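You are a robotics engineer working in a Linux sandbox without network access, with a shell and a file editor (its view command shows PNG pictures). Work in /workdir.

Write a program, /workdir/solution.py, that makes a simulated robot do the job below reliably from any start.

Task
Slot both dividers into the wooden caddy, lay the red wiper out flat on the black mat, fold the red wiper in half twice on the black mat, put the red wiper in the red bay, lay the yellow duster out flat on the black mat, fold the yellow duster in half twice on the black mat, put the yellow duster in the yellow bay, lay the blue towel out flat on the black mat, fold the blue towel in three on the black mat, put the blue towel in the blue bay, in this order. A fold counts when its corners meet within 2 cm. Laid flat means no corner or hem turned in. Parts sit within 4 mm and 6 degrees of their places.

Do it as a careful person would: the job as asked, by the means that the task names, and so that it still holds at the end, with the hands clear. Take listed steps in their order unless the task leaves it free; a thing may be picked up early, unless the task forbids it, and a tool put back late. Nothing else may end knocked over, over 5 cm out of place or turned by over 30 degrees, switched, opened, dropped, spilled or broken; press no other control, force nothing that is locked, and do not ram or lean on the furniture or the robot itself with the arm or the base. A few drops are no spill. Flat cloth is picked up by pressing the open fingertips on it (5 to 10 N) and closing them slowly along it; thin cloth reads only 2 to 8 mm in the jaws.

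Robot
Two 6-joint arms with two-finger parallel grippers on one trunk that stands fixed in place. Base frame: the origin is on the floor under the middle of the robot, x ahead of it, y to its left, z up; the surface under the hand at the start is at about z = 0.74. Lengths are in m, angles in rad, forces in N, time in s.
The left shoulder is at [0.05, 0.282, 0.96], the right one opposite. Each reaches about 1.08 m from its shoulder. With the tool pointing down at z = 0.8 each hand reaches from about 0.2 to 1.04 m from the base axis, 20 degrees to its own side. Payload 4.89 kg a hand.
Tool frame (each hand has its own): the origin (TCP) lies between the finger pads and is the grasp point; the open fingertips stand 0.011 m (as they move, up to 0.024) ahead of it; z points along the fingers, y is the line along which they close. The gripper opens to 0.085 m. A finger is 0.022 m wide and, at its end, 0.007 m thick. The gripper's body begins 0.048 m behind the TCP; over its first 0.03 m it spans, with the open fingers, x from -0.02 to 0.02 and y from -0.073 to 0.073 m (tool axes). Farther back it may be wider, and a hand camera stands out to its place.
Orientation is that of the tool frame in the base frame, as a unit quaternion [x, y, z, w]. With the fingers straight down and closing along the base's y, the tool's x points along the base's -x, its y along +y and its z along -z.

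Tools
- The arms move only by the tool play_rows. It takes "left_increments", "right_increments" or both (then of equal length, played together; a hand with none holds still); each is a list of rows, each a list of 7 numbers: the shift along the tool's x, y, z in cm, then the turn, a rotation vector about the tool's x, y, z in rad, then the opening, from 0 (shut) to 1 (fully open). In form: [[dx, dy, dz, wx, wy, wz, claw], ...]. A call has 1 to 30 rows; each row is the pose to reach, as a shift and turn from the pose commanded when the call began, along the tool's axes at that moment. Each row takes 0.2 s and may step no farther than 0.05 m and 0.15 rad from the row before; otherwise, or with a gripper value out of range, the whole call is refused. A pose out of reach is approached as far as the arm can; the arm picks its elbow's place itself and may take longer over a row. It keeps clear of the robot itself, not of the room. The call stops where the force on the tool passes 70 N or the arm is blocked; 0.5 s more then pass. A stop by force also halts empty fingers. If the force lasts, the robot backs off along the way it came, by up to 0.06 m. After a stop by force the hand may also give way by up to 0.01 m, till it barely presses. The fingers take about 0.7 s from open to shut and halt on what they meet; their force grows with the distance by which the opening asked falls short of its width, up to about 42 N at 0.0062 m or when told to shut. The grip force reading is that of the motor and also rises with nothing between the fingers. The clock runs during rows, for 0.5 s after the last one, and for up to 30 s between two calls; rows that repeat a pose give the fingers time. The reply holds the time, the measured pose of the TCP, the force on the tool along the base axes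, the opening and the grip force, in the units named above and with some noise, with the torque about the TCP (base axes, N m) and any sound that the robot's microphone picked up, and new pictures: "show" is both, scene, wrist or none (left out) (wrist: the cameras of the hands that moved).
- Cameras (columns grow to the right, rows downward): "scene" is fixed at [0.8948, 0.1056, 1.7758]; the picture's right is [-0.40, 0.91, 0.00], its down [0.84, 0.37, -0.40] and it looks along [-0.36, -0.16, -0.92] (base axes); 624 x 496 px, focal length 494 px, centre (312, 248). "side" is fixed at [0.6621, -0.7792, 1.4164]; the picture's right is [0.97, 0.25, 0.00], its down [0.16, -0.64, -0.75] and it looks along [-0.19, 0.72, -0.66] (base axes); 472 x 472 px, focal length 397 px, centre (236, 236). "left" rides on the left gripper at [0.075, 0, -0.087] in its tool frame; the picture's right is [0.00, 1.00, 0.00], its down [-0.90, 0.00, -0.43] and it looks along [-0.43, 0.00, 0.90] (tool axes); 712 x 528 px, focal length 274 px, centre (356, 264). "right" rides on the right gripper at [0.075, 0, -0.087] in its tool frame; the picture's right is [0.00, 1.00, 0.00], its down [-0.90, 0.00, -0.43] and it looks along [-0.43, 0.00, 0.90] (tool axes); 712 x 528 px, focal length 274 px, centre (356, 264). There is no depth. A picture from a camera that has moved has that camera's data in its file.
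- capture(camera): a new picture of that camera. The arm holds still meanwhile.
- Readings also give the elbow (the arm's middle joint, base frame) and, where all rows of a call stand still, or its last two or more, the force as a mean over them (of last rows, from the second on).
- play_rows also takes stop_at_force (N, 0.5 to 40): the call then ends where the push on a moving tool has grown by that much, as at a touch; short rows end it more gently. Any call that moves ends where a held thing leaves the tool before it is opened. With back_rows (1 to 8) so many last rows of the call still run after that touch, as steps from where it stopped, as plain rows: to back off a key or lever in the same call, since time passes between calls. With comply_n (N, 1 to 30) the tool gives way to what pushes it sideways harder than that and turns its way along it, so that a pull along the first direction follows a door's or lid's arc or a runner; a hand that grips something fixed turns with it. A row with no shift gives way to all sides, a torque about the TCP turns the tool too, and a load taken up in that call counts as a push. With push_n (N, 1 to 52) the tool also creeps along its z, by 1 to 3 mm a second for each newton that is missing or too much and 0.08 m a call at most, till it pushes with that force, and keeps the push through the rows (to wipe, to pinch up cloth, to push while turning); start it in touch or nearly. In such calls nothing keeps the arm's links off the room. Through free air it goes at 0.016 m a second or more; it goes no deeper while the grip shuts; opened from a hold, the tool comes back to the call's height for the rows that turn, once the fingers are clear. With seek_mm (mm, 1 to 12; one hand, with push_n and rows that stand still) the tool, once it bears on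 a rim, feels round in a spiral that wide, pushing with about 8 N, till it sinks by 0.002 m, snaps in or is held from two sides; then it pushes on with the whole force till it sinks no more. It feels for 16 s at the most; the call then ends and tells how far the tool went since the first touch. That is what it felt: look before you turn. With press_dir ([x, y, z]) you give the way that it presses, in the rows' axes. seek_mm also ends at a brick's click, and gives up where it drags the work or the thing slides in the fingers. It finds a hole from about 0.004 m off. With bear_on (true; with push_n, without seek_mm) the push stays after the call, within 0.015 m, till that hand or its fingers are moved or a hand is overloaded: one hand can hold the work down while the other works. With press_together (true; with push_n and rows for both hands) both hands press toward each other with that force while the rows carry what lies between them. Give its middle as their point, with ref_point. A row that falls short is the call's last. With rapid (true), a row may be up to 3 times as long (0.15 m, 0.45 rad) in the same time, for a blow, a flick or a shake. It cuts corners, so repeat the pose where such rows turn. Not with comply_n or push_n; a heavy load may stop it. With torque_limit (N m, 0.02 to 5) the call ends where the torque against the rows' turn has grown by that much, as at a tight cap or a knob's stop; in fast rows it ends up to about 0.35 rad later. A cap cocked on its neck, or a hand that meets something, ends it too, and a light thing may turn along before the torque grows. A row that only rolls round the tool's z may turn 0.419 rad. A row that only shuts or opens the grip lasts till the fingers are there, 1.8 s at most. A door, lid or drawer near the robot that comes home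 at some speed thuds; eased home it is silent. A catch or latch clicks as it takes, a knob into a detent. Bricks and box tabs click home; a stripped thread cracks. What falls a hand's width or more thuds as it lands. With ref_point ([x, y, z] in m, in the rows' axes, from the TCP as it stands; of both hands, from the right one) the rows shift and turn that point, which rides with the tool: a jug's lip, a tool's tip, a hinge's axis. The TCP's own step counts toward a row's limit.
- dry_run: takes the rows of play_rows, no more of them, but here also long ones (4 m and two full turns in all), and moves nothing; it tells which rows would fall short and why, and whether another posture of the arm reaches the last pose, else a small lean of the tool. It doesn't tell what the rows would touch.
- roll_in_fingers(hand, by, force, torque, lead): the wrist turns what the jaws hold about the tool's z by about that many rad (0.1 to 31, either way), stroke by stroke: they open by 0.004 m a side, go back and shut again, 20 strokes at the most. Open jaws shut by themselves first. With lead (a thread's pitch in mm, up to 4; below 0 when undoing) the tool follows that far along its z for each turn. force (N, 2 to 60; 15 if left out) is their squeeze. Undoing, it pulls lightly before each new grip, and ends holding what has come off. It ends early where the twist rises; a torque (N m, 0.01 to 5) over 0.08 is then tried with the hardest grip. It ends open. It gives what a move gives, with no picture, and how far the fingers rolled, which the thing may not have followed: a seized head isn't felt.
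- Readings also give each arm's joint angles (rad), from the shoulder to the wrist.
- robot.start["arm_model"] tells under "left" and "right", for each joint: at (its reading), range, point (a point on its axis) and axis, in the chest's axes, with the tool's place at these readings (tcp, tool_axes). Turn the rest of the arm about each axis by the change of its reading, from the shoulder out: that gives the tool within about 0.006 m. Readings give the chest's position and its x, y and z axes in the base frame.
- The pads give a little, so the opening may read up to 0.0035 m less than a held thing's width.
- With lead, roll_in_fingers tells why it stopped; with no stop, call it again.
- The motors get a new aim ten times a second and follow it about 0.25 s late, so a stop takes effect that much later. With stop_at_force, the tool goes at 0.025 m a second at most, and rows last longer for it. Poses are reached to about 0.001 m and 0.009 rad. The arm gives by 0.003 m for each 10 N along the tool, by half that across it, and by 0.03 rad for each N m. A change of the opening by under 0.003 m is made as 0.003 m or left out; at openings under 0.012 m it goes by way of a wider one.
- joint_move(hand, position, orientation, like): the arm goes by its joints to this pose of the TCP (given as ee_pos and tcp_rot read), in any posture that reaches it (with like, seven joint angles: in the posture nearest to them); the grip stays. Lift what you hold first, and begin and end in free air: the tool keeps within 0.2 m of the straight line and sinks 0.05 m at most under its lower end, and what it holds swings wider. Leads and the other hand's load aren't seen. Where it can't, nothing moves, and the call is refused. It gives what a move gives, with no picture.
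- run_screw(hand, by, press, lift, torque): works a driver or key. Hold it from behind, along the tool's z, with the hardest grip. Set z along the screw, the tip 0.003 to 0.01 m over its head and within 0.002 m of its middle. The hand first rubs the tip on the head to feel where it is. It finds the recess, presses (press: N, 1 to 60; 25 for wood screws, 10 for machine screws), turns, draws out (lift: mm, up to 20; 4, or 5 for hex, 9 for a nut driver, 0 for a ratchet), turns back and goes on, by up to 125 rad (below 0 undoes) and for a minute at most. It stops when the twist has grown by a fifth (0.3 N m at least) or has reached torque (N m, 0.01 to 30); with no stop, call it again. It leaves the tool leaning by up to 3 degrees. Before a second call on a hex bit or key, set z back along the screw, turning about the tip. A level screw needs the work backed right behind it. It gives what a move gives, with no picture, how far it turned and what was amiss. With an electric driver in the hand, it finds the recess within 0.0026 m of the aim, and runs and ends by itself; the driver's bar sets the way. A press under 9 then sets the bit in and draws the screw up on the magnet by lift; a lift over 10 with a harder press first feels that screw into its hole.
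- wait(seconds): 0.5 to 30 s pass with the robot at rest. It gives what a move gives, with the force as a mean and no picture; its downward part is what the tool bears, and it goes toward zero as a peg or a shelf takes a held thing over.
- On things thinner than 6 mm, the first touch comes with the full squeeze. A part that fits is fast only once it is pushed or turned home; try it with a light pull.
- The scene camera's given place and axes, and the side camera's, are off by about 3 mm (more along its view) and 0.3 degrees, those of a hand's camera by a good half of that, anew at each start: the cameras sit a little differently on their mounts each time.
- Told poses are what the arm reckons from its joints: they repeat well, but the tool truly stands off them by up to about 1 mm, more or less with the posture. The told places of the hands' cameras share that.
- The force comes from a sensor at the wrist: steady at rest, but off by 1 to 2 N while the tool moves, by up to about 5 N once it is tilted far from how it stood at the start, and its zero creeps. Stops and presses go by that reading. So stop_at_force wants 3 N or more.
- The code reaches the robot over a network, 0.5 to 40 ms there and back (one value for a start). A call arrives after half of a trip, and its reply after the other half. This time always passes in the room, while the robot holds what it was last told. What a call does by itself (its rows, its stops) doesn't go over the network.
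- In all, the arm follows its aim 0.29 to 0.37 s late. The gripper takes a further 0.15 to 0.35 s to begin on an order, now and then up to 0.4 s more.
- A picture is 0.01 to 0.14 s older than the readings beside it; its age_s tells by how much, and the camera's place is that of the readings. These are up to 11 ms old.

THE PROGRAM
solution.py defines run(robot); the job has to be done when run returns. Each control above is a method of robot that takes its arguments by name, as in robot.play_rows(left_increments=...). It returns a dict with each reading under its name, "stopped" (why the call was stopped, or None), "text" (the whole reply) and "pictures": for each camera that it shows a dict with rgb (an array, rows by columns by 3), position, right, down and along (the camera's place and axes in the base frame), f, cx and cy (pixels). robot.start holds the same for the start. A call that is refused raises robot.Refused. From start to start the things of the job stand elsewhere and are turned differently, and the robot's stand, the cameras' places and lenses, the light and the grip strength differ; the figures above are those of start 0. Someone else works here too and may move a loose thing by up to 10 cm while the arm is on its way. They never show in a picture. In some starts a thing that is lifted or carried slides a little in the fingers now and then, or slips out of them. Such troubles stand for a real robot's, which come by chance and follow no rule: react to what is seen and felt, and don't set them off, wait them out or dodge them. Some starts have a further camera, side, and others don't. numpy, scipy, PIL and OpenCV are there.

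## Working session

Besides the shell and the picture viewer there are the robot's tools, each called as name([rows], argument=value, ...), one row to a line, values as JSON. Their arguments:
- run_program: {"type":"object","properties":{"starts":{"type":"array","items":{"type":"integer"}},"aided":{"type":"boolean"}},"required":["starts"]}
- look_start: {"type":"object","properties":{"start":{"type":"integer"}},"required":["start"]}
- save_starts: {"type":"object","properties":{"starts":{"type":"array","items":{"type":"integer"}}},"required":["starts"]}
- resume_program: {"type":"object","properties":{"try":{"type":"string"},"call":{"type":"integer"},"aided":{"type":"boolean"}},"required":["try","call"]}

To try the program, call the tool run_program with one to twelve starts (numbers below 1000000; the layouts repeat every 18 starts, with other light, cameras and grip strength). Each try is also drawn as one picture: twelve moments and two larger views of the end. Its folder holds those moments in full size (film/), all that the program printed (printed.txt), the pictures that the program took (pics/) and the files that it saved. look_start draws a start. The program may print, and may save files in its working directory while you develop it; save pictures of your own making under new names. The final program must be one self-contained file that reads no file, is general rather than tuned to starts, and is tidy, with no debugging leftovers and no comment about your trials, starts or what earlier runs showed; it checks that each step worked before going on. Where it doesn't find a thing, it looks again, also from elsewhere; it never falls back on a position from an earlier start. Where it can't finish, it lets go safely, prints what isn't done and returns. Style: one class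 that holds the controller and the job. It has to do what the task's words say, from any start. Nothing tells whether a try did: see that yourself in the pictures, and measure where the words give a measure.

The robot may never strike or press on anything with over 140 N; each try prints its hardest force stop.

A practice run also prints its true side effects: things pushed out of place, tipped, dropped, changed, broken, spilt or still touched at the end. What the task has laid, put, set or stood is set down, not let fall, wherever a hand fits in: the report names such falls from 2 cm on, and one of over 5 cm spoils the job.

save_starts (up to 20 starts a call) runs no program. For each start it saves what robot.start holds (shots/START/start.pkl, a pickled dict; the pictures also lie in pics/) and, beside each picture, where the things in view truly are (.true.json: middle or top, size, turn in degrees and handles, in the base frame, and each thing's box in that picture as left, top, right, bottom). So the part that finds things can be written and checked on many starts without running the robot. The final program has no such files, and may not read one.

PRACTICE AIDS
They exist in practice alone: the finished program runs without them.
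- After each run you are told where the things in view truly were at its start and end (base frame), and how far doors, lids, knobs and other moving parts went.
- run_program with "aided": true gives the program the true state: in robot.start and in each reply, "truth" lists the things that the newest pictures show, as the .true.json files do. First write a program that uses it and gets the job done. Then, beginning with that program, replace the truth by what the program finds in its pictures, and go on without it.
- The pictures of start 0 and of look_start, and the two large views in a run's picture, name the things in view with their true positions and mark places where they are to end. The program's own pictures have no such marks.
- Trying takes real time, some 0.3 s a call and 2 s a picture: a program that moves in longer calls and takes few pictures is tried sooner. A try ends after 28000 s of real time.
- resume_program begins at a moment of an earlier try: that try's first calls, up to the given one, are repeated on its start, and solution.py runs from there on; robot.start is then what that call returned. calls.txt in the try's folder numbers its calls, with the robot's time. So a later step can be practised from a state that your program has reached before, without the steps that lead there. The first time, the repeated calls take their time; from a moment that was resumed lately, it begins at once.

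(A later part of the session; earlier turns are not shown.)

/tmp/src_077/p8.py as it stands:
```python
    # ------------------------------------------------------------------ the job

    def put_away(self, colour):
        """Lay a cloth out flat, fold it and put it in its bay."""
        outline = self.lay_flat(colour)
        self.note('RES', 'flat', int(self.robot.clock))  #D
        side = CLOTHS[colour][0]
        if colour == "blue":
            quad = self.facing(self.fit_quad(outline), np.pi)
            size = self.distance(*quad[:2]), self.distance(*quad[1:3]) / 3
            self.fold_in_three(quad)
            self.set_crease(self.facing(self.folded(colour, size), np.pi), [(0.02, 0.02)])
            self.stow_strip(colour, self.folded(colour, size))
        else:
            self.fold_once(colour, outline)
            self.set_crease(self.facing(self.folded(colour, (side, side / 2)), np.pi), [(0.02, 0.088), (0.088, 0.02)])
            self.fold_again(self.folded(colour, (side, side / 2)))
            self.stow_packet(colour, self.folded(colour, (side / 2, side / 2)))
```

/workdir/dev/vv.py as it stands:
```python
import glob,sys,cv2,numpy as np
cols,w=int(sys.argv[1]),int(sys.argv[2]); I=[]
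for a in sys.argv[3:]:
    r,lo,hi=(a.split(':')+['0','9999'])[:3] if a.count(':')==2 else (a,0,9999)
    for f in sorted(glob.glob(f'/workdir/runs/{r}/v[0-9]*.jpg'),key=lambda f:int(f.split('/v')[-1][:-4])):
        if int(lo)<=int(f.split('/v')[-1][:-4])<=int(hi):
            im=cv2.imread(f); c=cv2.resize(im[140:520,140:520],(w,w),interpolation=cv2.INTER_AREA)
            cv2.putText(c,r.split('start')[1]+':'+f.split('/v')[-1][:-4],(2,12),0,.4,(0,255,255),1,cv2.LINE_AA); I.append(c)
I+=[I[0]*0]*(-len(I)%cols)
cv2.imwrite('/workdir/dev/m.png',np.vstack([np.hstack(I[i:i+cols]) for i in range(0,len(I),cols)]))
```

View /workdir/dev/m.png

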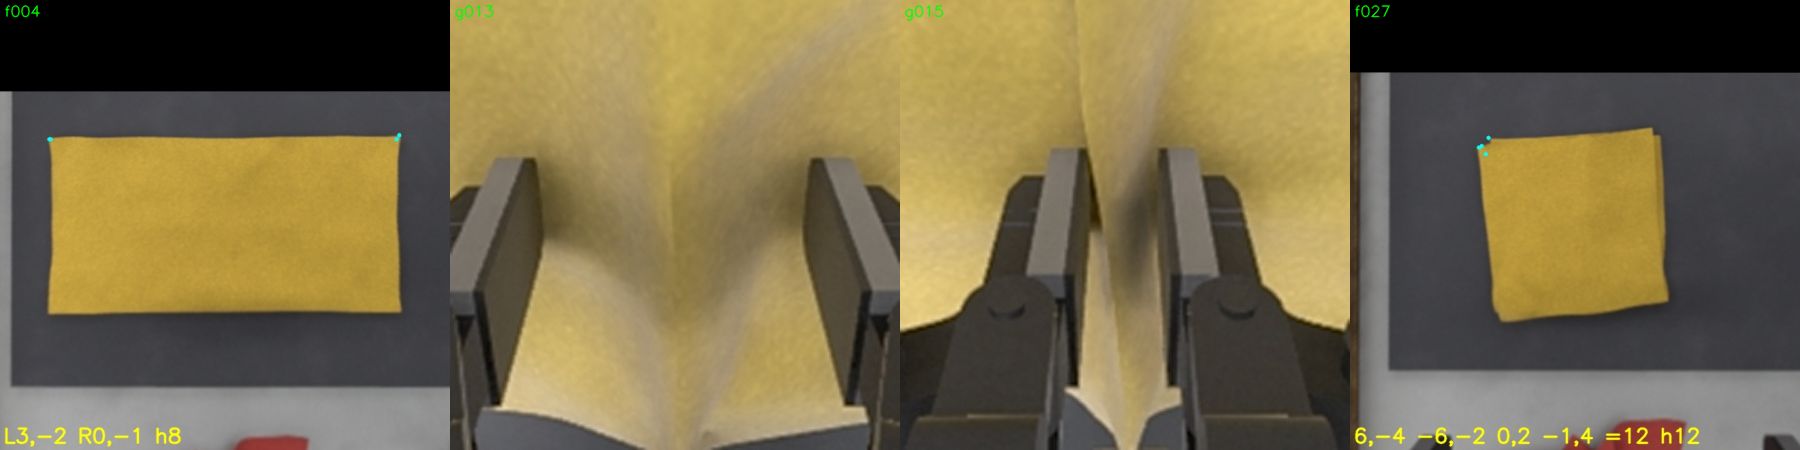

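```bash
cd /workdir; grep -B9 -A4 "TROUBLE stopped" runs/117_start14/log.txt | cut -c1-260; python3 dev/vv.py 8 245 117_start4 117_start6:207:500 117_start8:96:300 117_start2:40:130
```

```text
#70 104.4  | L [0.2494,0.1527,0.8403] F[-0.9,0.6,0.2] o49.9 | R [0.2264,-0.0625,0.8401] F[0.6,0.1,-0.8] o50.5
#71 106.6 {'rapid': True} | L [0.3607,0.0248,1.06] F[-0.4,0.1,0.3] o85.3 | R [0.3901,-0.3551,1.0137] F[0.4,0.3,-0.1] o85.3
#72 106.6 capture{'camera': 'left'}
  * truth blue 0.96 0.756 [[0.498, 0.189, 0.746], [0.5, -0.067, 0.754], [0.228, -0.072, 0.745], [0.224, 0.164, 0.746]]
  * SEE blue  n2.0 d198 F-0 b132 A693 96%
  * ACT P
#73 110.8  | L [0.2542,0.152,0.7698] F[0.3,-0.3,0.6] o40.3 | R [0.4716,0.1691,0.7688] F[0.1,0.1,0.3] o40.0
#74 113.3 {'push_n': 6} | L [0.2748,0.1529,0.7694] F[-14.9,8.3,77.6] o2.9 T[0.17, 0.26, 0.04] | R [0.4522,0.1698,0.7698] F[1.8,-0.2,6.8] o2.9 T[-0.02, 0.02, 0.0]
#75 114.0  | L [0.275,0.1528,0.77] F[-0.4,0.3,2.1] o2.9 | R [0.4527,0.1698,0.77] F[0.0,-0.1,1.7] o2.9 STOP stopped in row 1 (left hand): the force on the tool passed its limit at 70 N (the readings are from after the 
  * TROUBLE stopped in row 1 (left hand): the force on the tool passed its limit at 70 N (the readings are from after the stop); the commanded pose is now the measured one
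#76 116.0  | L [0.2752,0.1537,1.0386] F[-0.7,0.9,-0.1] o2.9 | R [0.4523,0.1691,1.0399] F[0.2,0.5,-0.3] o2.9
#77 119.0  | L [0.3515,0.0166,0.7856] F[-0.6,-0.3,0.8] o2.9 | R [0.5297,0.0332,0.7839] F[0.2,0.1,0.3] o2.9
#78 121.2  | L [0.3548,0.0177,0.8864] F[-0.7,0.5,0.3] o33.6 | R [0.5259,-0.0471,0.8845] F[0.5,0.0,-0.2] o33.6
#79 123.5 {'rapid': True} | L [0.3603,0.0251,1.0612] F[-0.5,0.7,0.4] o85.3 | R [0.3908,-0.3545,1.0122] F[0.9,-0.1,-0.4] o85.3
```

View /workdir/dev/m.png

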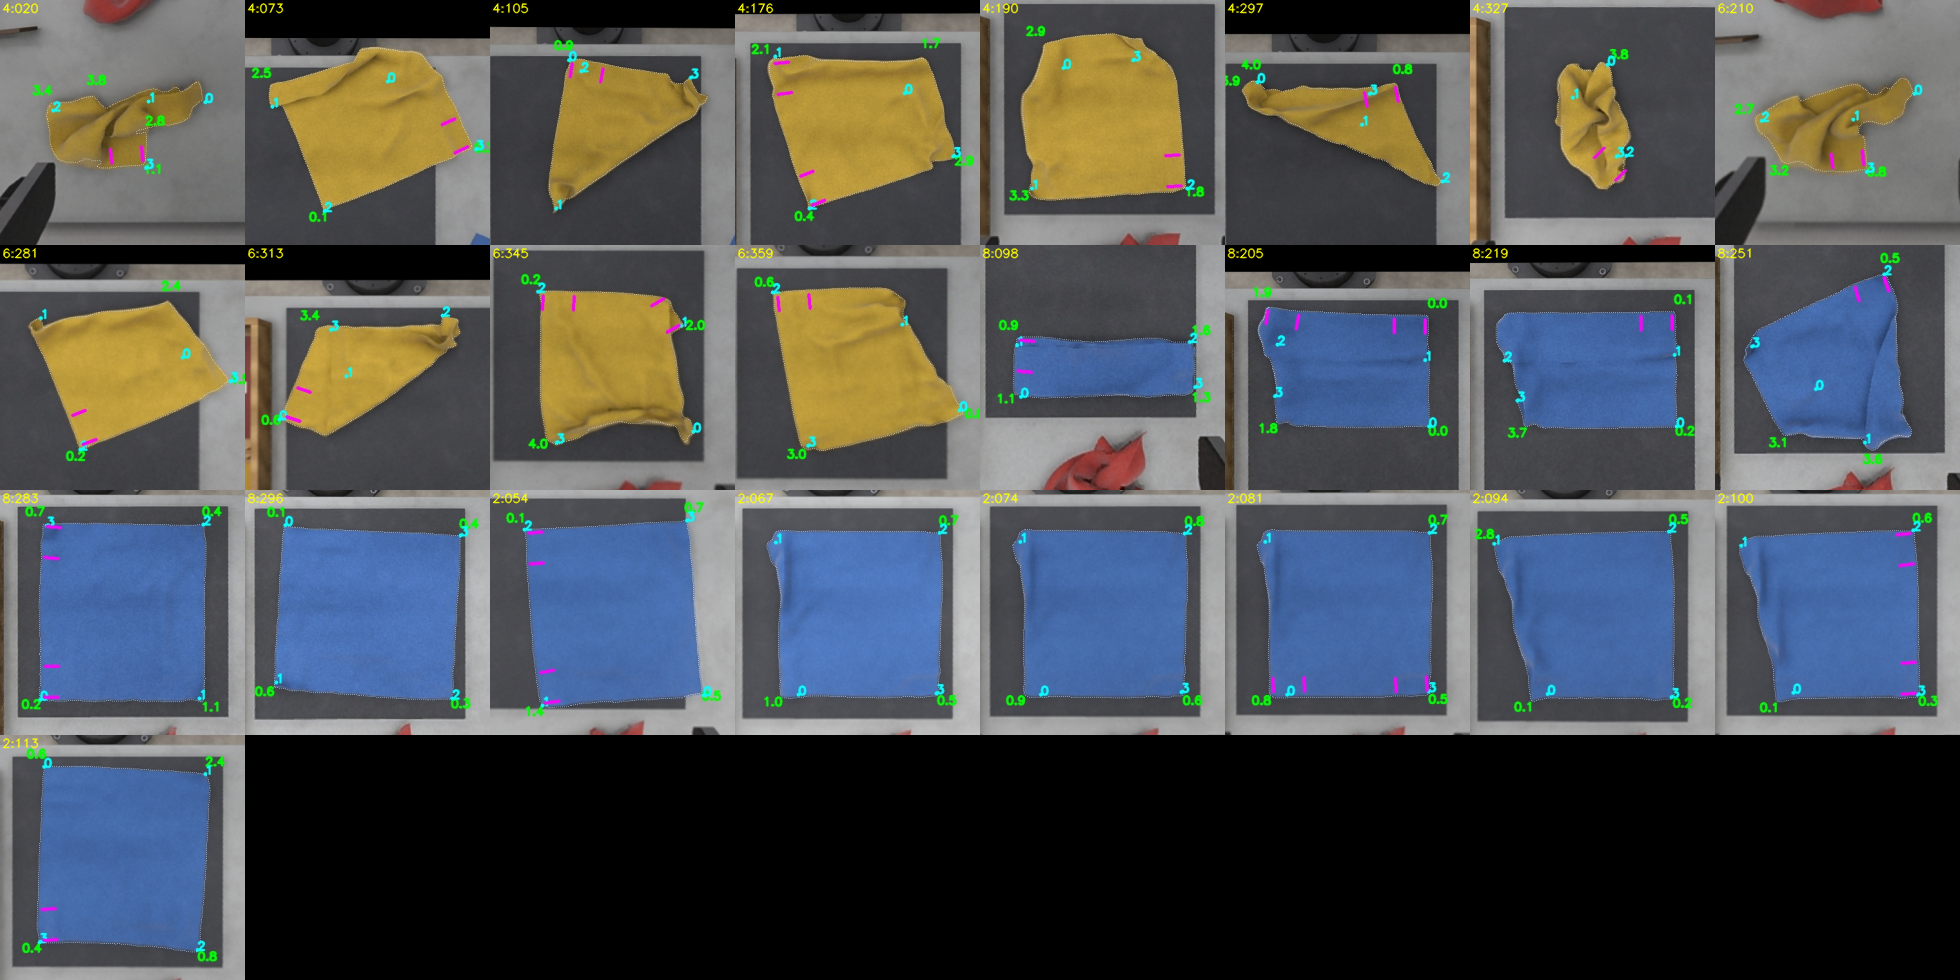

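```bash
cd /workdir; wc -l src/*.py; cat src/p6.py
```

```text
     8 src/build.py
   131 src/dbg.py
    12 src/e102.py
    21 src/e111.py
     8 src/e112.py
    13 src/e115.py
    12 src/e116.py
     7 src/e20.py
    68 src/e21.py
     5 src/e22.py
    14 src/e24.py
    37 src/e25.py
     8 src/e29.py
    34 src/e30.py
    27 src/e31.py
    26 src/e32.py
    34 src/e33.py
    46 src/e39.py
    28 src/e41.py
     6 src/e43.py
     8 src/e45.py
    17 src/e77.py
    52 src/fake.py
     1 src/nil.py
   238 src/p0.py
   161 src/p1.py
   318 src/p2.py
   180 src/p3.py
   123 src/p4.py
   223 src/p5.py
   190 src/p6.py
    64 src/p8.py
    25 src/p9.py
     6 src/x101.py
     9 src/x103.py
    25 src/x108.py
    13 src/x110.py
    18 src/x113.py
     7 src/x117.py
    52 src/x21.py
    27 src/x39.py
    75 src/x43.py
    28 src/x52.py
    42 src/x54.py
    53 src/x58.py
    23 src/x60.py
    11 src/x62.py
    57 src/x66.py
    41 src/x67.py
    19 src/x68.py
    17 src/x70.py
    19 src/x71.py
    34 src/x72.py
    32 src/x75.py
    14 src/x79.py
    29 src/x80.py
    24 src/x84.py
    35 src/x85.py
    32 src/x87.py
    21 src/x95.py
    30 src/x97.py
    40 src/x98.py
  2978 total
    # ------------------------------------------------------------------ folding

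    def ridge_grips(self, quad, share, inset):
        """Grips for both hands on the line that lies a share of the way in from a quad's first side."""
        first, second = (quad[i] + share * (quad[3 - i] - quad[i]) for i in (0, 1))
        line = self.unit(second - first)
        out = -self.left_of(line)
        return {hand: dict(grip, out=out) for hand, grip in self.abreast(first + line * inset, second - line * inset).items()}

    def check_hold(self, grips, holding):
        if not holding:
            self.put_back(grips)
            raise RuntimeError("a pinch did not take hold")

    def lay_flap(self, grips, point, way, height=0.006):
        """Set a pinched ridge down with its flap pointing ahead, and draw it flat."""
        path = ((-0.005, 0.04, -0.55), (0.008, 0.023, -0.55), (0, height, -0.45), (0, height, 0))
        grips = self.trail(grips, point, way, path, step=0.015)
        self.spy('down')  #D
        self.release(grips, 0.07)

    def trail_down(self, grips):
        """Trail the two flaps that hang from a held ridge down onto the mat together."""
        self.spy('air')  #D
        path = ((-0.155, 0.12), (-0.15, 0.105), (-0.1, 0.092), (-0.055, 0.076), (-0.01, 0.052), (0.03, 0.028), (0.07, 0.01), (0.095, 0.005))
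        return self.trail(grips, self.mat[:2], AHEAD, [(*point, 0.53) for point in path])

    def pinch_ridge(self, quad, share):
        """Pinch up a flat cloth at both ends of the line that lies a share of the way in from its first side."""
        grips = self.ridge_grips(quad, share, 0.014)
        self.stage(grips)
        self.check_hold(grips, self.pinch(grips) and max(map(self.opening, HANDS)) < WEDGED)
        return grips

    def fold_in_half(self, quad):
        """Hang a cloth from its middle line, which runs like the quad's first side, and lay it down."""
        grips = self.pinch_ridge(quad, 0.5)
        turn, start = self.wrap(np.pi / 2 - self.heading(grips["left"]["point"] - grips["right"]["point"])), self.middle(grips)
        grips = self.carry({hand: dict(grip, out=AHEAD) for hand, grip in grips.items()},
                           [(start - AHEAD * 0.03, turn, 0.06, -0.2), (self.mat[:2] - AHEAD * 0.1, turn, 0.1, -0.2),
                            (self.mat[:2] - AHEAD * 0.13, turn, 0.14, 0)])
        self.tauten(0.02)
        self.pat_down(self.trail_down(grips))

    def fold_again(self, quad):
        """Fold a halved cloth the same way. Its creased end is pinched up, which raises both layers for the other hand."""
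        grips = self.ridge_grips(quad, 0.5, 0.014)
        creased = {"left": dict(grips["left"], pitch=0.0)}
        self.stage(creased)
        self.gather(creased, *self.V[0], 2)
        creased["left"]["pitch"] = -0.5
        self.check_hold(creased, self.close_on(creased, 0.005))
        beside = {"right": dict(grips["right"], point=grips["left"]["point"] + self.left_of(grips["left"]["out"]) * self.V[1][0], pitch=-0.15)}
        pos, rot, _ = self.hold_at("right", beside["right"], 0.07)
        self.move({"right": [(pos - [0, 0.1, 0], rot, self.V[1][1])]}, **BRISK)
        self.approach(beside, self.V[1][1], 2)
        self.snap('right')  #D
        self.move({"right": [self.hold_at("right", beside["right"], self.V[1][2] - self.retreat(gap), gap) for gap in (0.04, 0.03, 0.02, 0.014, 0.014, 0.014)]})
        self.snap('right')  #D
        self.check_hold(beside, self.close_on(beside, self.V[1][2]))
        self.lay_packet(self.lift({**creased, **beside}, self.mat[:2] - AHEAD * 0.13, 0.14))

    def lay_packet(self, grips):
        """Lay a twice folded cloth on the mat, with its last crease standing up for the fingers to get under."""
        grips = self.trail_down(grips)
        self.let_go(self.carry(grips, [(self.middle(grips) - AHEAD * 0.003, 0, 0.006, -0.1)]), topple=False)

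    def scoop(self, quad):
        """Slip a finger under the middle of a folded cloth's last crease, which faces ahead, and take hold of it.

        Return the grips, and whether they took hold at the first try.
        """
        nose, out = quad[:2].mean(0), -self.left_of(self.unit(quad[1] - quad[0]))
        nose = nose - out * np.clip(self.distance(nose, quad[2:].mean(0)) - 0.114, 0.004, 0.015)
        for roll, deeper in ((0.45, 0), (0.55, 0.003), (0.25, 0.007), (0.12, 0.012)):
            grip = dict(point=nose - out * deeper, out=out, yaw=self.heading(out) + np.pi / 2, pitch=0.0, roll=roll)
            path = [(0.032, 0.06, 0.039), (0.008, 0.012, 0.039), *[(0.005, 0.0005, 0.039)] * 2,
                    *[(0.002, 0.0005, 0.039)] * 2, *[(0, 0.001, 0.018)] * 3]
            self.stage({"right": grip})
            self.move({"right": [self.hold_at("right", dict(grip, point=grip["point"] + out * ahead), height, gap)  #D
                                 for ahead, height, gap in path[:6]]}); self.snap('right', 's'); path = path[5:]  #D
            self.move({"right": [self.hold_at("right", dict(grip, point=grip["point"] + out * ahead), height, gap)
                                 for ahead, height, gap in path]})
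            if self.close_on({"right": grip}, 0.004):
                self.snap('right', 's')  #D
                if self.opening("right") < WEDGED:
                    return {"right": grip}, not deeper
                self.let_go(self.trail({"right": grip}, grip["point"], out, [(0.008, 0.005, roll), (0.005, 0.005, -0.6)]), topple=False)
        raise RuntimeError("the folded cloth cannot be taken up")

    def extent(self, colour, hand, grip):
        """How far the cloth on the mat reaches behind and ahead of a grip, as the hand over it sees it."""
        ticks = np.arange(-0.145, 0.145, 0.0005)
        grid = grip["point"] + ticks[:, None, None] * grip["out"] + np.linspace(-0.022, 0.022, 45)[:, None] * self.left_of(grip["out"])
        mask = self.colour_mask(self.sample(self.picture(hand), np.dstack([grid, np.full(grid.shape[:2], self.mat[2] + 0.002)])), colour)
        covered = ticks[mask.sum(1) > 3]
        return np.array([covered.min(initial=0), covered.max(initial=0)])

    def fold_in_three(self, colour, quad):
        """Pinch up the line a third of the way in from a quad's first side and lay it on the opposite hem."""
        grips = self.pinch_ridge(quad, 1 / 3)
        start, end = self.middle(grips), quad[2:].mean(0)
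        way = self.unit(end - start)
        path = [(0.063 * (1 - np.cos(angle)), 0.008 + 0.06 * np.sin(angle), 0.18 * angle) for angle in (0.8, 1.2, 1.6, 2, 2.3, 2.3, 2.3)]
        grips = self.trail(grips, start, way, path, step=0.02)
        hem = {hand: grip["point"] + way * self.extent(colour, hand, grip)[1] for hand, grip in grips.items()}
        self.note('FOLD', *[int((hem[h] - grips[h]["point"]) @ way * 1000) for h in HANDS])  #D
        turn = self.wrap(self.heading(hem["left"] - hem["right"]) - self.heading(grips["left"]["point"] - grips["right"]["point"]))
        goal = (hem["left"] + hem["right"]) / 2 - way * 0.024
        self.pat_down(self.carry(grips, [(goal - way * 0.003, turn, 0.025, 0.5), (goal, turn, 0.007, 0.55)], step=0.015))

    def let_go(self, grips, topple=True):
        """Open a little and draw the fingers off: ahead, so that the held crease topples, or along themselves."""
        self.spy('down')  #D
        routes = {}
        for hand, grip in grips.items():
            opened = self.pos[hand] + UP * 0.002
            away = self.at(grip["out"] * 0.035, 0.012) if topple else -self.rot[hand].apply(UP * 0.035)
            routes[hand] = [(None, None, 0.017), opened, opened, opened, opened + away, opened + away + UP * 0.02]
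        self.move(routes, step=0.02)
        self.leave(grips)

    def pat_down(self, grips):
        """Let go of a crease, push it over and press it flat."""
        self.let_go(grips)
        out, (left, right) = grips["left"]["out"], (grips[hand]["point"] for hand in HANDS)
        pats = [{"left": dict(point=left + share * (right - left) + out * 0.015, out=out, slant=out,
                              yaw=self.heading(out), pitch=0.0)} for share in (0.2, 0.8)]
        self.stage(pats[0])
        for pat in pats:
            self.press(pat, 6, gap=0.08)
            self.rise(pat, 0.07)

    def folded(self, colour, size, slack):
        """The quad of a folded cloth, its first side facing ahead, if its size and its shape are true within the two slacks."""
        outline = self.look_at_cloth(colour, (0.11, 0, 0.19))
        flaws = self.survey(colour, outline)
        sides = np.linalg.norm(flaws["quad"] - np.roll(flaws["quad"], -1, 0), axis=1)
        self.judge(sides, flaws)  #D
        errors = np.abs(sides - np.tile(size, 2)).max(), flaws["astray"]
        if np.any(errors > np.multiply(slack, self.leniency)) or not self.on_mat(outline):
            raise RuntimeError(f"the corners of the {colour} cloth do not meet")
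        return flaws["quad"]

    # ------------------------------------------------------------------ stowing

    def hang_at(self, grips, length, point, way):
        """Lift a held cloth that hangs this long, and bring it over a point from which it can trail the given way."""
        out = grips["right"]["out"]
        start, turn = self.middle(grips), self.wrap(self.heading(way) - self.heading(out))
        self.carry(grips, [(start - out * length * back, 0, length * up + over)
                           for back, up, over in ((0.1, 0.5, 0), (0.7, 1, 0), (0.8, 1, 0.065))], step=0.03)
        return self.carry(grips, [(point, turn, length + over, 0.45) for over in (0.065, 0.025)], beat=SWING)

    def draw_into_bay(self, grips, colour, length, path):
        """Trail a held cloth over the near wall of its bay, from which the path is reckoned."""
        x, y, size, _ = PATCHES[colour]
        wall, way = self.placed(self.caddy, (x - size / 2 - 0.01, y)), self.toward(self.caddy[2])
        grips = self.hang_at(grips, length, wall - way * 0.05, way)
        self.spy('air')  #D
        return self.trail(grips, wall, way, path)

    def stow_packet(self, colour, quad):
        """Put a twice folded cloth in its bay. It is first lifted and laid down again, so that its layers spring into line."""
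        for count in range(4):
            grips, at_once = self.scoop(quad)
            if count and at_once:
                break
            self.lay_packet(self.hang_at(grips, 0.112, self.mat[:2] - AHEAD * 0.14, AHEAD))
            quad = self.folded(colour, np.divide(CLOTHS[colour], 2) + 0.003, (0.011, 0.008))
        else:
            grips, _ = self.scoop(quad)
        path = ((-0.025, 0.122, 0.5), (0.02, 0.1, 0.5), (0.07, 0.06, 0.5), (0.11, 0.024, 0.42), (0.126, 0.009, 0.27))
        self.let_go(self.draw_into_bay(grips, colour, 0.112, path), topple=False)

    def stow_strip(self, colour, quad):
        """Take a cloth that is folded in three by one end and draw it along its bay."""
        quad = self.facing(quad, -np.pi / 2)
        end, out = quad[:2].mean(0), self.unit(quad[:2].mean(0) - quad.mean(0))
        length = 2 * self.distance(end, quad.mean(0))
        grips = {"right": dict(point=end - out * 0.043, out=out, yaw=self.heading(out) + np.pi / 2, pitch=0.0)}
        self.stage(grips)
        self.gather(grips, *self.V[2], 3)
        self.snap('right')  #D
        self.check_hold(grips, self.close_on(grips, 0.005))
        drop = 0.75 * length
        grips = self.draw_into_bay(grips, colour, drop, ((0.04, drop - 0.01, 0.2), (0.15, 0.1, 0), (0.24, 0.05, -0.2)))
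        way = self.toward(self.caddy[2])
        self.lay_flap(grips, self.middle(grips) + way * 0.02, way, 0.01)
```

```bash
cd /workdir; cat src/p0.py; cat src/p8.py src/p9.py
```

```text
"""Slot two dividers into a caddy, then lay out, fold and stow three cloths."""
import contextlib
import itertools
import re

import cv2
import numpy as np
from scipy import ndimage
from scipy.spatial.transform import Rotation

HANDS = ("left", "right")
SIDE = {"left": 1, "right": -1}
OTHER = {"left": "right", "right": "left"}
BRISK = dict(step=0.07, turn=0.3, rapid=True)   # pace for moves through free air
SWING = 5                   # rows that one swing of a hanging cloth lasts; moves of that length leave it still
UP = np.array([0.0, 0.0, 1.0])
AHEAD = np.array([1.0, 0.0])
TABLE = 0.74                # height of the work surface
JAW = 0.085                 # full opening of a gripper
FINGERTIP = 0.024           # nearly shut fingertips stand this far ahead of the TCP
MAT_SIZE, MAT_THICKNESS = 0.33, 0.004
PINCH = 0.04                # opening with which flat cloth is pinched up
WEDGED = 0.0065             # shut jaws that read more than this have cloth wedged crosswise between them
HEM_INSET = 0.016           # a finger this far in from a hem stands fully on the cloth
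NARROW = 0.013              # opening with which the fingertips press and wipe
CLOTHS = {"red": (0.255, 0.255), "yellow": (0.255, 0.255), "blue": (0.255, 0.276)}
LINES = ((0, 1), (1, 2), (2, 3), (3, 0), (0, 2), (1, 3))    # the hems and diagonals of a cloth, by their corners
COLOURS = {"red": (2, 15, 0.42), "yellow": (47, 11, 0.45), "blue": (216, 16, 0.3)}  # hue, its spread, least saturation

# The caddy in its own axes, x along its long sides. Boxes are (middle x, middle y, size x, size y).
CADDY = (0, 0, 0.394, 0.324)
PATCHES = {"red": (-0.095, 0.07, 0.158, 0.142), "yellow": (0.095, 0.07, 0.158, 0.142), "blue": (0, -0.085, 0.348, 0.11)}
SLOTS = {"long": (0, -0.016, 0.372, 0.006), "short": (0, 0.0695, 0.006, 0.163)}
FLOOR, POSTS, RIM = TABLE + 0.006, TABLE + 0.04, TABLE + 0.044
DIVIDER_HEIGHT, DIVIDER_TOP = 0.048, TABLE + 0.056      # the top of one that stands in the rest


class CaddyJob:
    """The controller and the job. A step that goes wrong raises RuntimeError and is tried again."""

    def __init__(self, robot):
        self.robot = robot
        self.state = dict(robot.start)
        self.pos, self.rot, self.gap = {}, {}, {}   # what each hand was last told
        self.unsure = set()                         # hands whose aim the robot has changed by itself
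        for hand in HANDS:
            self.pos[hand], self.rot[hand] = self.measured(hand)
            self.gap[hand] = min(JAW, self.opening(hand))
            self.gap[hand] *= self.gap[hand] > 0.012  #D
        self.mat = self.caddy = None
        self.casts = {}                             # each camera's colour cast
        self.mounts = {}                            # how far each hand's camera sits from its told place, in tool axes
        self.missed = []                            # places where a pinch has just come up empty
        self.leniency = 1                           # grows while a cloth has to be folded again and again

    # ------------------------------------------------------------------ geometry

    @staticmethod
    def unit(v):
        return np.asarray(v, float) / max(np.linalg.norm(v), 1e-9)

    @staticmethod
    def distance(a, b):
        """Distance as seen from above."""
        return float(np.hypot(a[0] - b[0], a[1] - b[1]))

    @staticmethod
    def heading(v):
        return float(np.arctan2(v[1], v[0]))

    @staticmethod
    def toward(angle):
        return np.array([np.cos(angle), np.sin(angle)])

    @staticmethod
    def left_of(v):
        return np.array([-v[1], v[0]])

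    @staticmethod
    def wrap(angle, period=2 * np.pi):
        return (angle + period / 2) % period - period / 2

    @staticmethod
    def at(xy, z):
        return np.array([xy[0], xy[1], z], float)

    @staticmethod
    def spin(angle):
        return Rotation.from_rotvec(UP * angle)

    @staticmethod
    def down(yaw=0.0, pitch=0.0, roll=0.0):
        """Fingers down and closing across the heading yaw; pitch leans the wrist toward that heading."""
        return Rotation.from_euler("ZYX", [yaw, np.pi + pitch, roll])

    def yaw(self, rot):
        return self.wrap(self.heading(rot.apply([0, 1, 0])) - np.pi / 2)

    @staticmethod
    def retreat(gap):
        """How far the fingertips draw back as the fingers swing open."""
        return 0.057 - np.sqrt(0.057 ** 2 - (gap / 2 - 0.006) ** 2)

    def tips(self, xy, z, yaw, pitch=0.0, gap=None, lean=(0, 0)):
        """The waypoint that puts the lowest edge of the fingertips at height z over xy, the wrist tilted by lean."""
        rot = Rotation.from_rotvec(self.at(self.left_of(lean), 0)) * self.down(yaw, pitch)
        edge = np.abs(rot.as_matrix()[2, :2]) @ [0.011, 0.007 + (gap or 0) / 2]
        return self.at(xy, z + edge) - rot.apply(UP * FINGERTIP), rot, gap

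    # ------------------------------------------------------------------ the arms

    @staticmethod
    def arm_base(hand):
        return np.array([0.06, 0.42 * SIDE[hand], 0.96])

    def easy_yaw(self, hand, pos):
        """The yaw at which the last joint is in the middle of its range."""
        reach = np.asarray(pos[:2]) - self.arm_base(hand)[:2]
        return self.heading(reach) + SIDE[hand] * np.arcsin(min(1.0, 0.127 / np.linalg.norm(reach)))

    def unwound(self, hand, pos, yaw):
        middle = self.easy_yaw(hand, pos)
        return middle + self.wrap(yaw - middle)

    def within_twist(self, hand, pos, yaw, most=2.96):
        middle = self.easy_yaw(hand, pos)
        return float(np.clip(yaw, middle - most, middle + most))

    def wrist(self, hand, pos, rot):
        """The three wrist joints, from the tool inward."""
        outer = pos - rot.apply(UP * 0.242)
        normal = self.at(self.left_of(self.toward(self.easy_yaw(hand, outer))), 0)
        middle = outer - 0.1 * self.unit(np.cross(rot.apply(UP), normal))
        return outer, middle, middle + SIDE[hand] * 0.127 * normal

    def reaches(self, hand, pos, rot, *_):
        outer, middle, inner = self.wrist(hand, pos, rot) - self.arm_base(hand)
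        return np.linalg.norm(inner) < 0.805 and np.linalg.norm(outer) > 0.288 and min(middle[0], outer[0] - 0.05) > 0.06

    def nearest(self, hand, pos):
        """The place nearest to pos that a hand reaches with its fingers down."""
        inward = self.at(self.unit((self.arm_base(hand) - pos)[:2]), 0)
        places = (pos + inward * shift for shift in sorted(np.arange(-0.2, 0.6, 0.01), key=abs))
        return next((place for place in (pos, *places) if self.reaches(hand, place, self.down())), pos)

    def clearance(self, poses):
        """The least room between the two hands and wrists, each taken as a set of balls."""
        hand_balls = (((0, 0.045, -0.055), 0.025), ((0, -0.045, -0.055), 0.025), ((0.075, 0, -0.095), 0.028),
                      ((-0.04, 0, -0.12), 0.03), ((0, 0, -0.12), 0.045), ((0, 0, -0.18), 0.045))
        balls = []
        for hand, (pos, rot, *_) in poses.items():
            outer, middle, inner = self.wrist(hand, pos, rot)
            balls.append([(pos + rot.apply(centre), radius) for centre, radius in hand_balls]
                         + [(outer, 0.055), (middle, 0.055), (middle + 0.3 * (middle - outer), 0.05), (inner, 0.06)])
        return min(np.linalg.norm(p - q) - r - s for (p, r), (q, s) in itertools.product(*balls))

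    def measured(self, hand):
        return np.array(self.state[hand + "_ee_pos"]), Rotation.from_quat(self.state[hand + "_tcp_rot"])

    def opening(self, hand):
        return self.state[hand + "_opening"]

    def force(self, hand):
        return np.array(self.state[hand + "_wrist_force"])

    def holds(self, hand):
        return self.gap[hand] == 0 and self.opening(hand) > 0.001

    def play(self, paths, may_slip=False, **options):
        """Play rows given as (position, rotation, gap) in the base frame. True if they ended at a touch."""
        count = max(len(path) for path in paths.values())
        paths = {hand: list(path) + [path[-1]] * (count - len(path)) for hand, path in paths.items()}
        for first in range(0, max(count - 1, 1), 29):
            rows = {}
            for hand, path in paths.items():
                back = self.rot[hand].inv()
                rows[hand + "_increments"] = [
                    np.r_[100 * back.apply(pos - self.pos[hand]), (back * rot).as_rotvec(), min(gap / JAW, 1)].tolist()
                    for pos, rot, gap in path[first:first + 30]]
            self.state.update(self.robot.play_rows(**rows, **options))
            stopped, short = self.state["stopped"] or "", False
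            yielding, row = bool(stopped) or "push_n" in options, re.search(r"row (\d+)", stopped)
            last = min(first + (int(row[1]) if row else 30), count) - 1
            for hand, path in paths.items():
                self.pos[hand], self.rot[hand], self.gap[hand] = path[last]
                pos, rot = self.measured(hand)
                shift, turn = np.linalg.norm(pos - self.pos[hand]), (rot * self.rot[hand].inv()).magnitude()
                short |= shift > 0.03 or turn > 0.14
                if yielding or hand in self.unsure or shift > 0.003:
                    self.pos[hand] = pos
                if turn > 0.03:
                    self.rot[hand] = rot
                (self.unsure.add if yielding else self.unsure.discard)(hand)
            if "left the tool" in stopped:
                if not may_slip and any(self.gap[hand] == 0 and not self.holds(hand) for hand in paths):
                    raise RuntimeError("something slipped out of the fingers")
                return self.move({hand: path[last:] for hand, path in paths.items()}, may_slip=may_slip, **options)
            if stopped and "stop_at_force" in options:
                return True
            if stopped or (short and "push_n" not in options):
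                raise RuntimeError(stopped or "a pose is out of reach")
        return False

    def move(self, routes, step=0.045, turn=0.135, beat=1, **options):
        """Take each hand through its waypoints (position, rotation, gap); what is left out or None stays.

        Each leg lasts a multiple of beat rows.
        """
        paths = {hand: [] for hand in routes}
        now = {hand: (self.pos[hand], self.rot[hand], self.gap[hand]) for hand in routes}
        for leg in range(max(len(route) for route in routes.values())):
            goal, turns, count = {}, {}, 1
            for hand, route in routes.items():
                point = route[min(leg, len(route) - 1)]
                point = (*point, None, None) if isinstance(point, tuple) else (point, None, None)
                goal[hand] = tuple(old if new is None else new for old, new in zip(now[hand], point))
                (p0, r0, _), (p1, r1, _) = now[hand], goal[hand]
                angle = self.unwound(hand, p1, self.yaw(r1)) - self.unwound(hand, p0, self.yaw(r0))
                lean = ((self.spin(angle) * r0).inv() * r1).as_rotvec()
                turns[hand] = angle, lean
                count = max(count, np.linalg.norm(p1 - p0) / step, (abs(angle) + np.linalg.norm(lean)) / turn)
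            for hand in routes:
                (p0, r0, _), (p1, _, gap), (angle, lean) = now[hand], goal[hand], turns[hand]
                paths[hand] += [(p0 + (p1 - p0) * f, self.spin(angle * f) * r0 * Rotation.from_rotvec(lean * f), gap)
                                for f in np.linspace(0, 1, beat * int(np.ceil(count / beat)) + 1)[1:]]
            now = goal
        return self.play(paths, **options)

    def go(self, hand, pos=None, rot=None, gap=None, **options):
        return self.move({hand: [(pos, rot, gap)]}, **options)

    def rise(self, hands=HANDS, height=0.1):
        self.move({hand: [self.at(self.pos[hand], max(self.pos[hand][2], TABLE + height))] for hand in hands})

    def aside(self, hand):
        """Where a hand waits while the other one works over the mat."""
        return self.mat + [0.03, SIDE[hand] * 0.38, 0.27], self.down(), JAW


    def lies_in_bay(self, colour):
        """Whether a cloth covers the label of its bay, and the outline of what lies of it elsewhere on the caddy."""
        bay = PATCHES[colour]
        centre = self.at(self.placed(self.caddy, bay), FLOOR)
        self.move({"left": [self.aside("left")]}, **BRISK)
        pic = self.look_from("right", self.placed(self.caddy, (bay[0], bay[1] - 0.06)), TABLE + 0.3, self.caddy[2] - np.pi / 2)
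        self.inbay(pic, centre)  #D
        covered = np.mean(self.shades(self.top_view(pic, centre, 0.025))[1] < 0.22) < 0.01
        mask = np.uint8(self.colour_mask(self.top_view(pic, centre, 0.36), colour, 0.55))
        self.blank(mask, pic, centre, 0.001, np.add(bay, (0, 0, 0.026, 0.026)), (FLOOR, RIM))
        for outline in self.outlines(self.wider_than(mask, 7), centre, 0.36, least=0.0002):
            if np.all(np.abs(self.local(self.caddy, outline)) < np.array(CADDY[2:]) / 2 + 0.025, axis=1).any():
                return covered, outline
        return covered, None

    def fetch_back(self, colour):
        """Lift a cloth out of the caddy, if it lies in it or on it. True if it is then in the right hand."""
        covered, stray = self.lies_in_bay(colour)
        if not covered and stray is None:
            return False
        near = np.array(PATCHES[colour][:2]) if stray is None else self.local(self.caddy, stray.mean(0))
        places = [np.clip(near, *self.box_corners(np.subtract(bay, (0, 0, 0.06, 0.06)))[::2])
                  for bay in ([PATCHES[colour]] if covered else PATCHES.values())]
        point = self.placed(self.caddy, min(places, key=lambda place: self.distance(place, near)))
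        grips = {"right": dict(point=point, out=np.zeros(2), yaw=self.caddy[2], pitch=0.0)}
        self.stage(grips)
        self.go("right", *self.hold_at("right", grips["right"], 0.07, PINCH))
        self.go("right", *self.hold_at("right", grips["right"], 0.004, PINCH), stop_at_force=4)
        self.play({"right": [(self.pos["right"], self.rot["right"], gap) for gap in [PINCH] * 4 + [0.0] * 2]}, True, push_n=6)
        return self.lifts(grips)

    # ------------------------------------------------------------------ the job

    def fold(self, colour, outline):
        """Fold a cloth that lies flat, and return the quad that it then covers. Its creases make it look a little larger."""
        size, quad = np.array(CLOTHS[colour][::-1]), self.fit_quad(outline)
        if colour == "blue":
            self.fold_in_three(colour, self.facing(quad, np.pi))
            return self.folded(colour, size / (1, 3) + 0.004, (0.012, 0.008))
        self.fold_in_half(self.facing(quad, 0))
        quad = self.folded(colour, size / (1, 2) + 0.0015, (0.008, 0.006))
        self.fold_again(self.facing(quad, np.pi / 2))
        return self.folded(colour, size / 2 + 0.003, (0.018, 0.012))

    def put_away(self, colour):
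        """Lay a cloth out flat, fold it and put it in its bay. If a step fails, begin again on the mat."""
        for leniency in (1, 1, 1, 1.1, 1.2, 1.3, 1.6, 2):
            self.leniency, stowing = leniency, False
            try:
                outline = self.lay_flat(colour)
                self.note('RES', 'flat', int(self.robot.clock))  #D
                quad, stowing = self.fold(colour, outline), True
                self.find_caddy()
                (self.stow_strip if colour == "blue" else self.stow_packet)(colour, quad)
                covered, stray = self.lies_in_bay(colour)
                if covered and stray is None:
                    return
                raise RuntimeError(f"the {colour} cloth does not lie in its bay")
            except RuntimeError as trouble:
                self.set_down(trouble)
                if stowing and self.fetch_back(colour):
                    self.set_down(f"the {colour} cloth goes back to the mat")
        raise RuntimeError(f"the {colour} cloth could not be folded and stowed")

    def work(self):
        """Do the steps in their order, and tell what is left undone."""
        steps = [(f"slot in the {name} divider", self.slot_divider, name) for name in SLOTS]
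        steps += [(f"lay out, fold and stow the {colour} cloth", self.put_away, colour) for colour in CLOTHS]
        undone = []
        for title, step, which in steps:
            try:
                if self.caddy is None:
                    self.find_mat()
                    self.find_caddy()
                step(which)
                self.note('RES', 'done', which, int(self.robot.clock))  #D
            except (RuntimeError, self.robot.Refused) as trouble:
                undone.append(f"{title} ({trouble})")
                self.note('TROUBLE', 'UNDONE', trouble)  #D
                with contextlib.suppress(RuntimeError, self.robot.Refused):
                    self.set_down(trouble)
        with contextlib.suppress(RuntimeError, self.robot.Refused):
            self.rise(HANDS, 0.25)
        print("not done: " + "; ".join(undone) if undone else "all done")


def run(robot):
    CaddyJob(robot).work()
```

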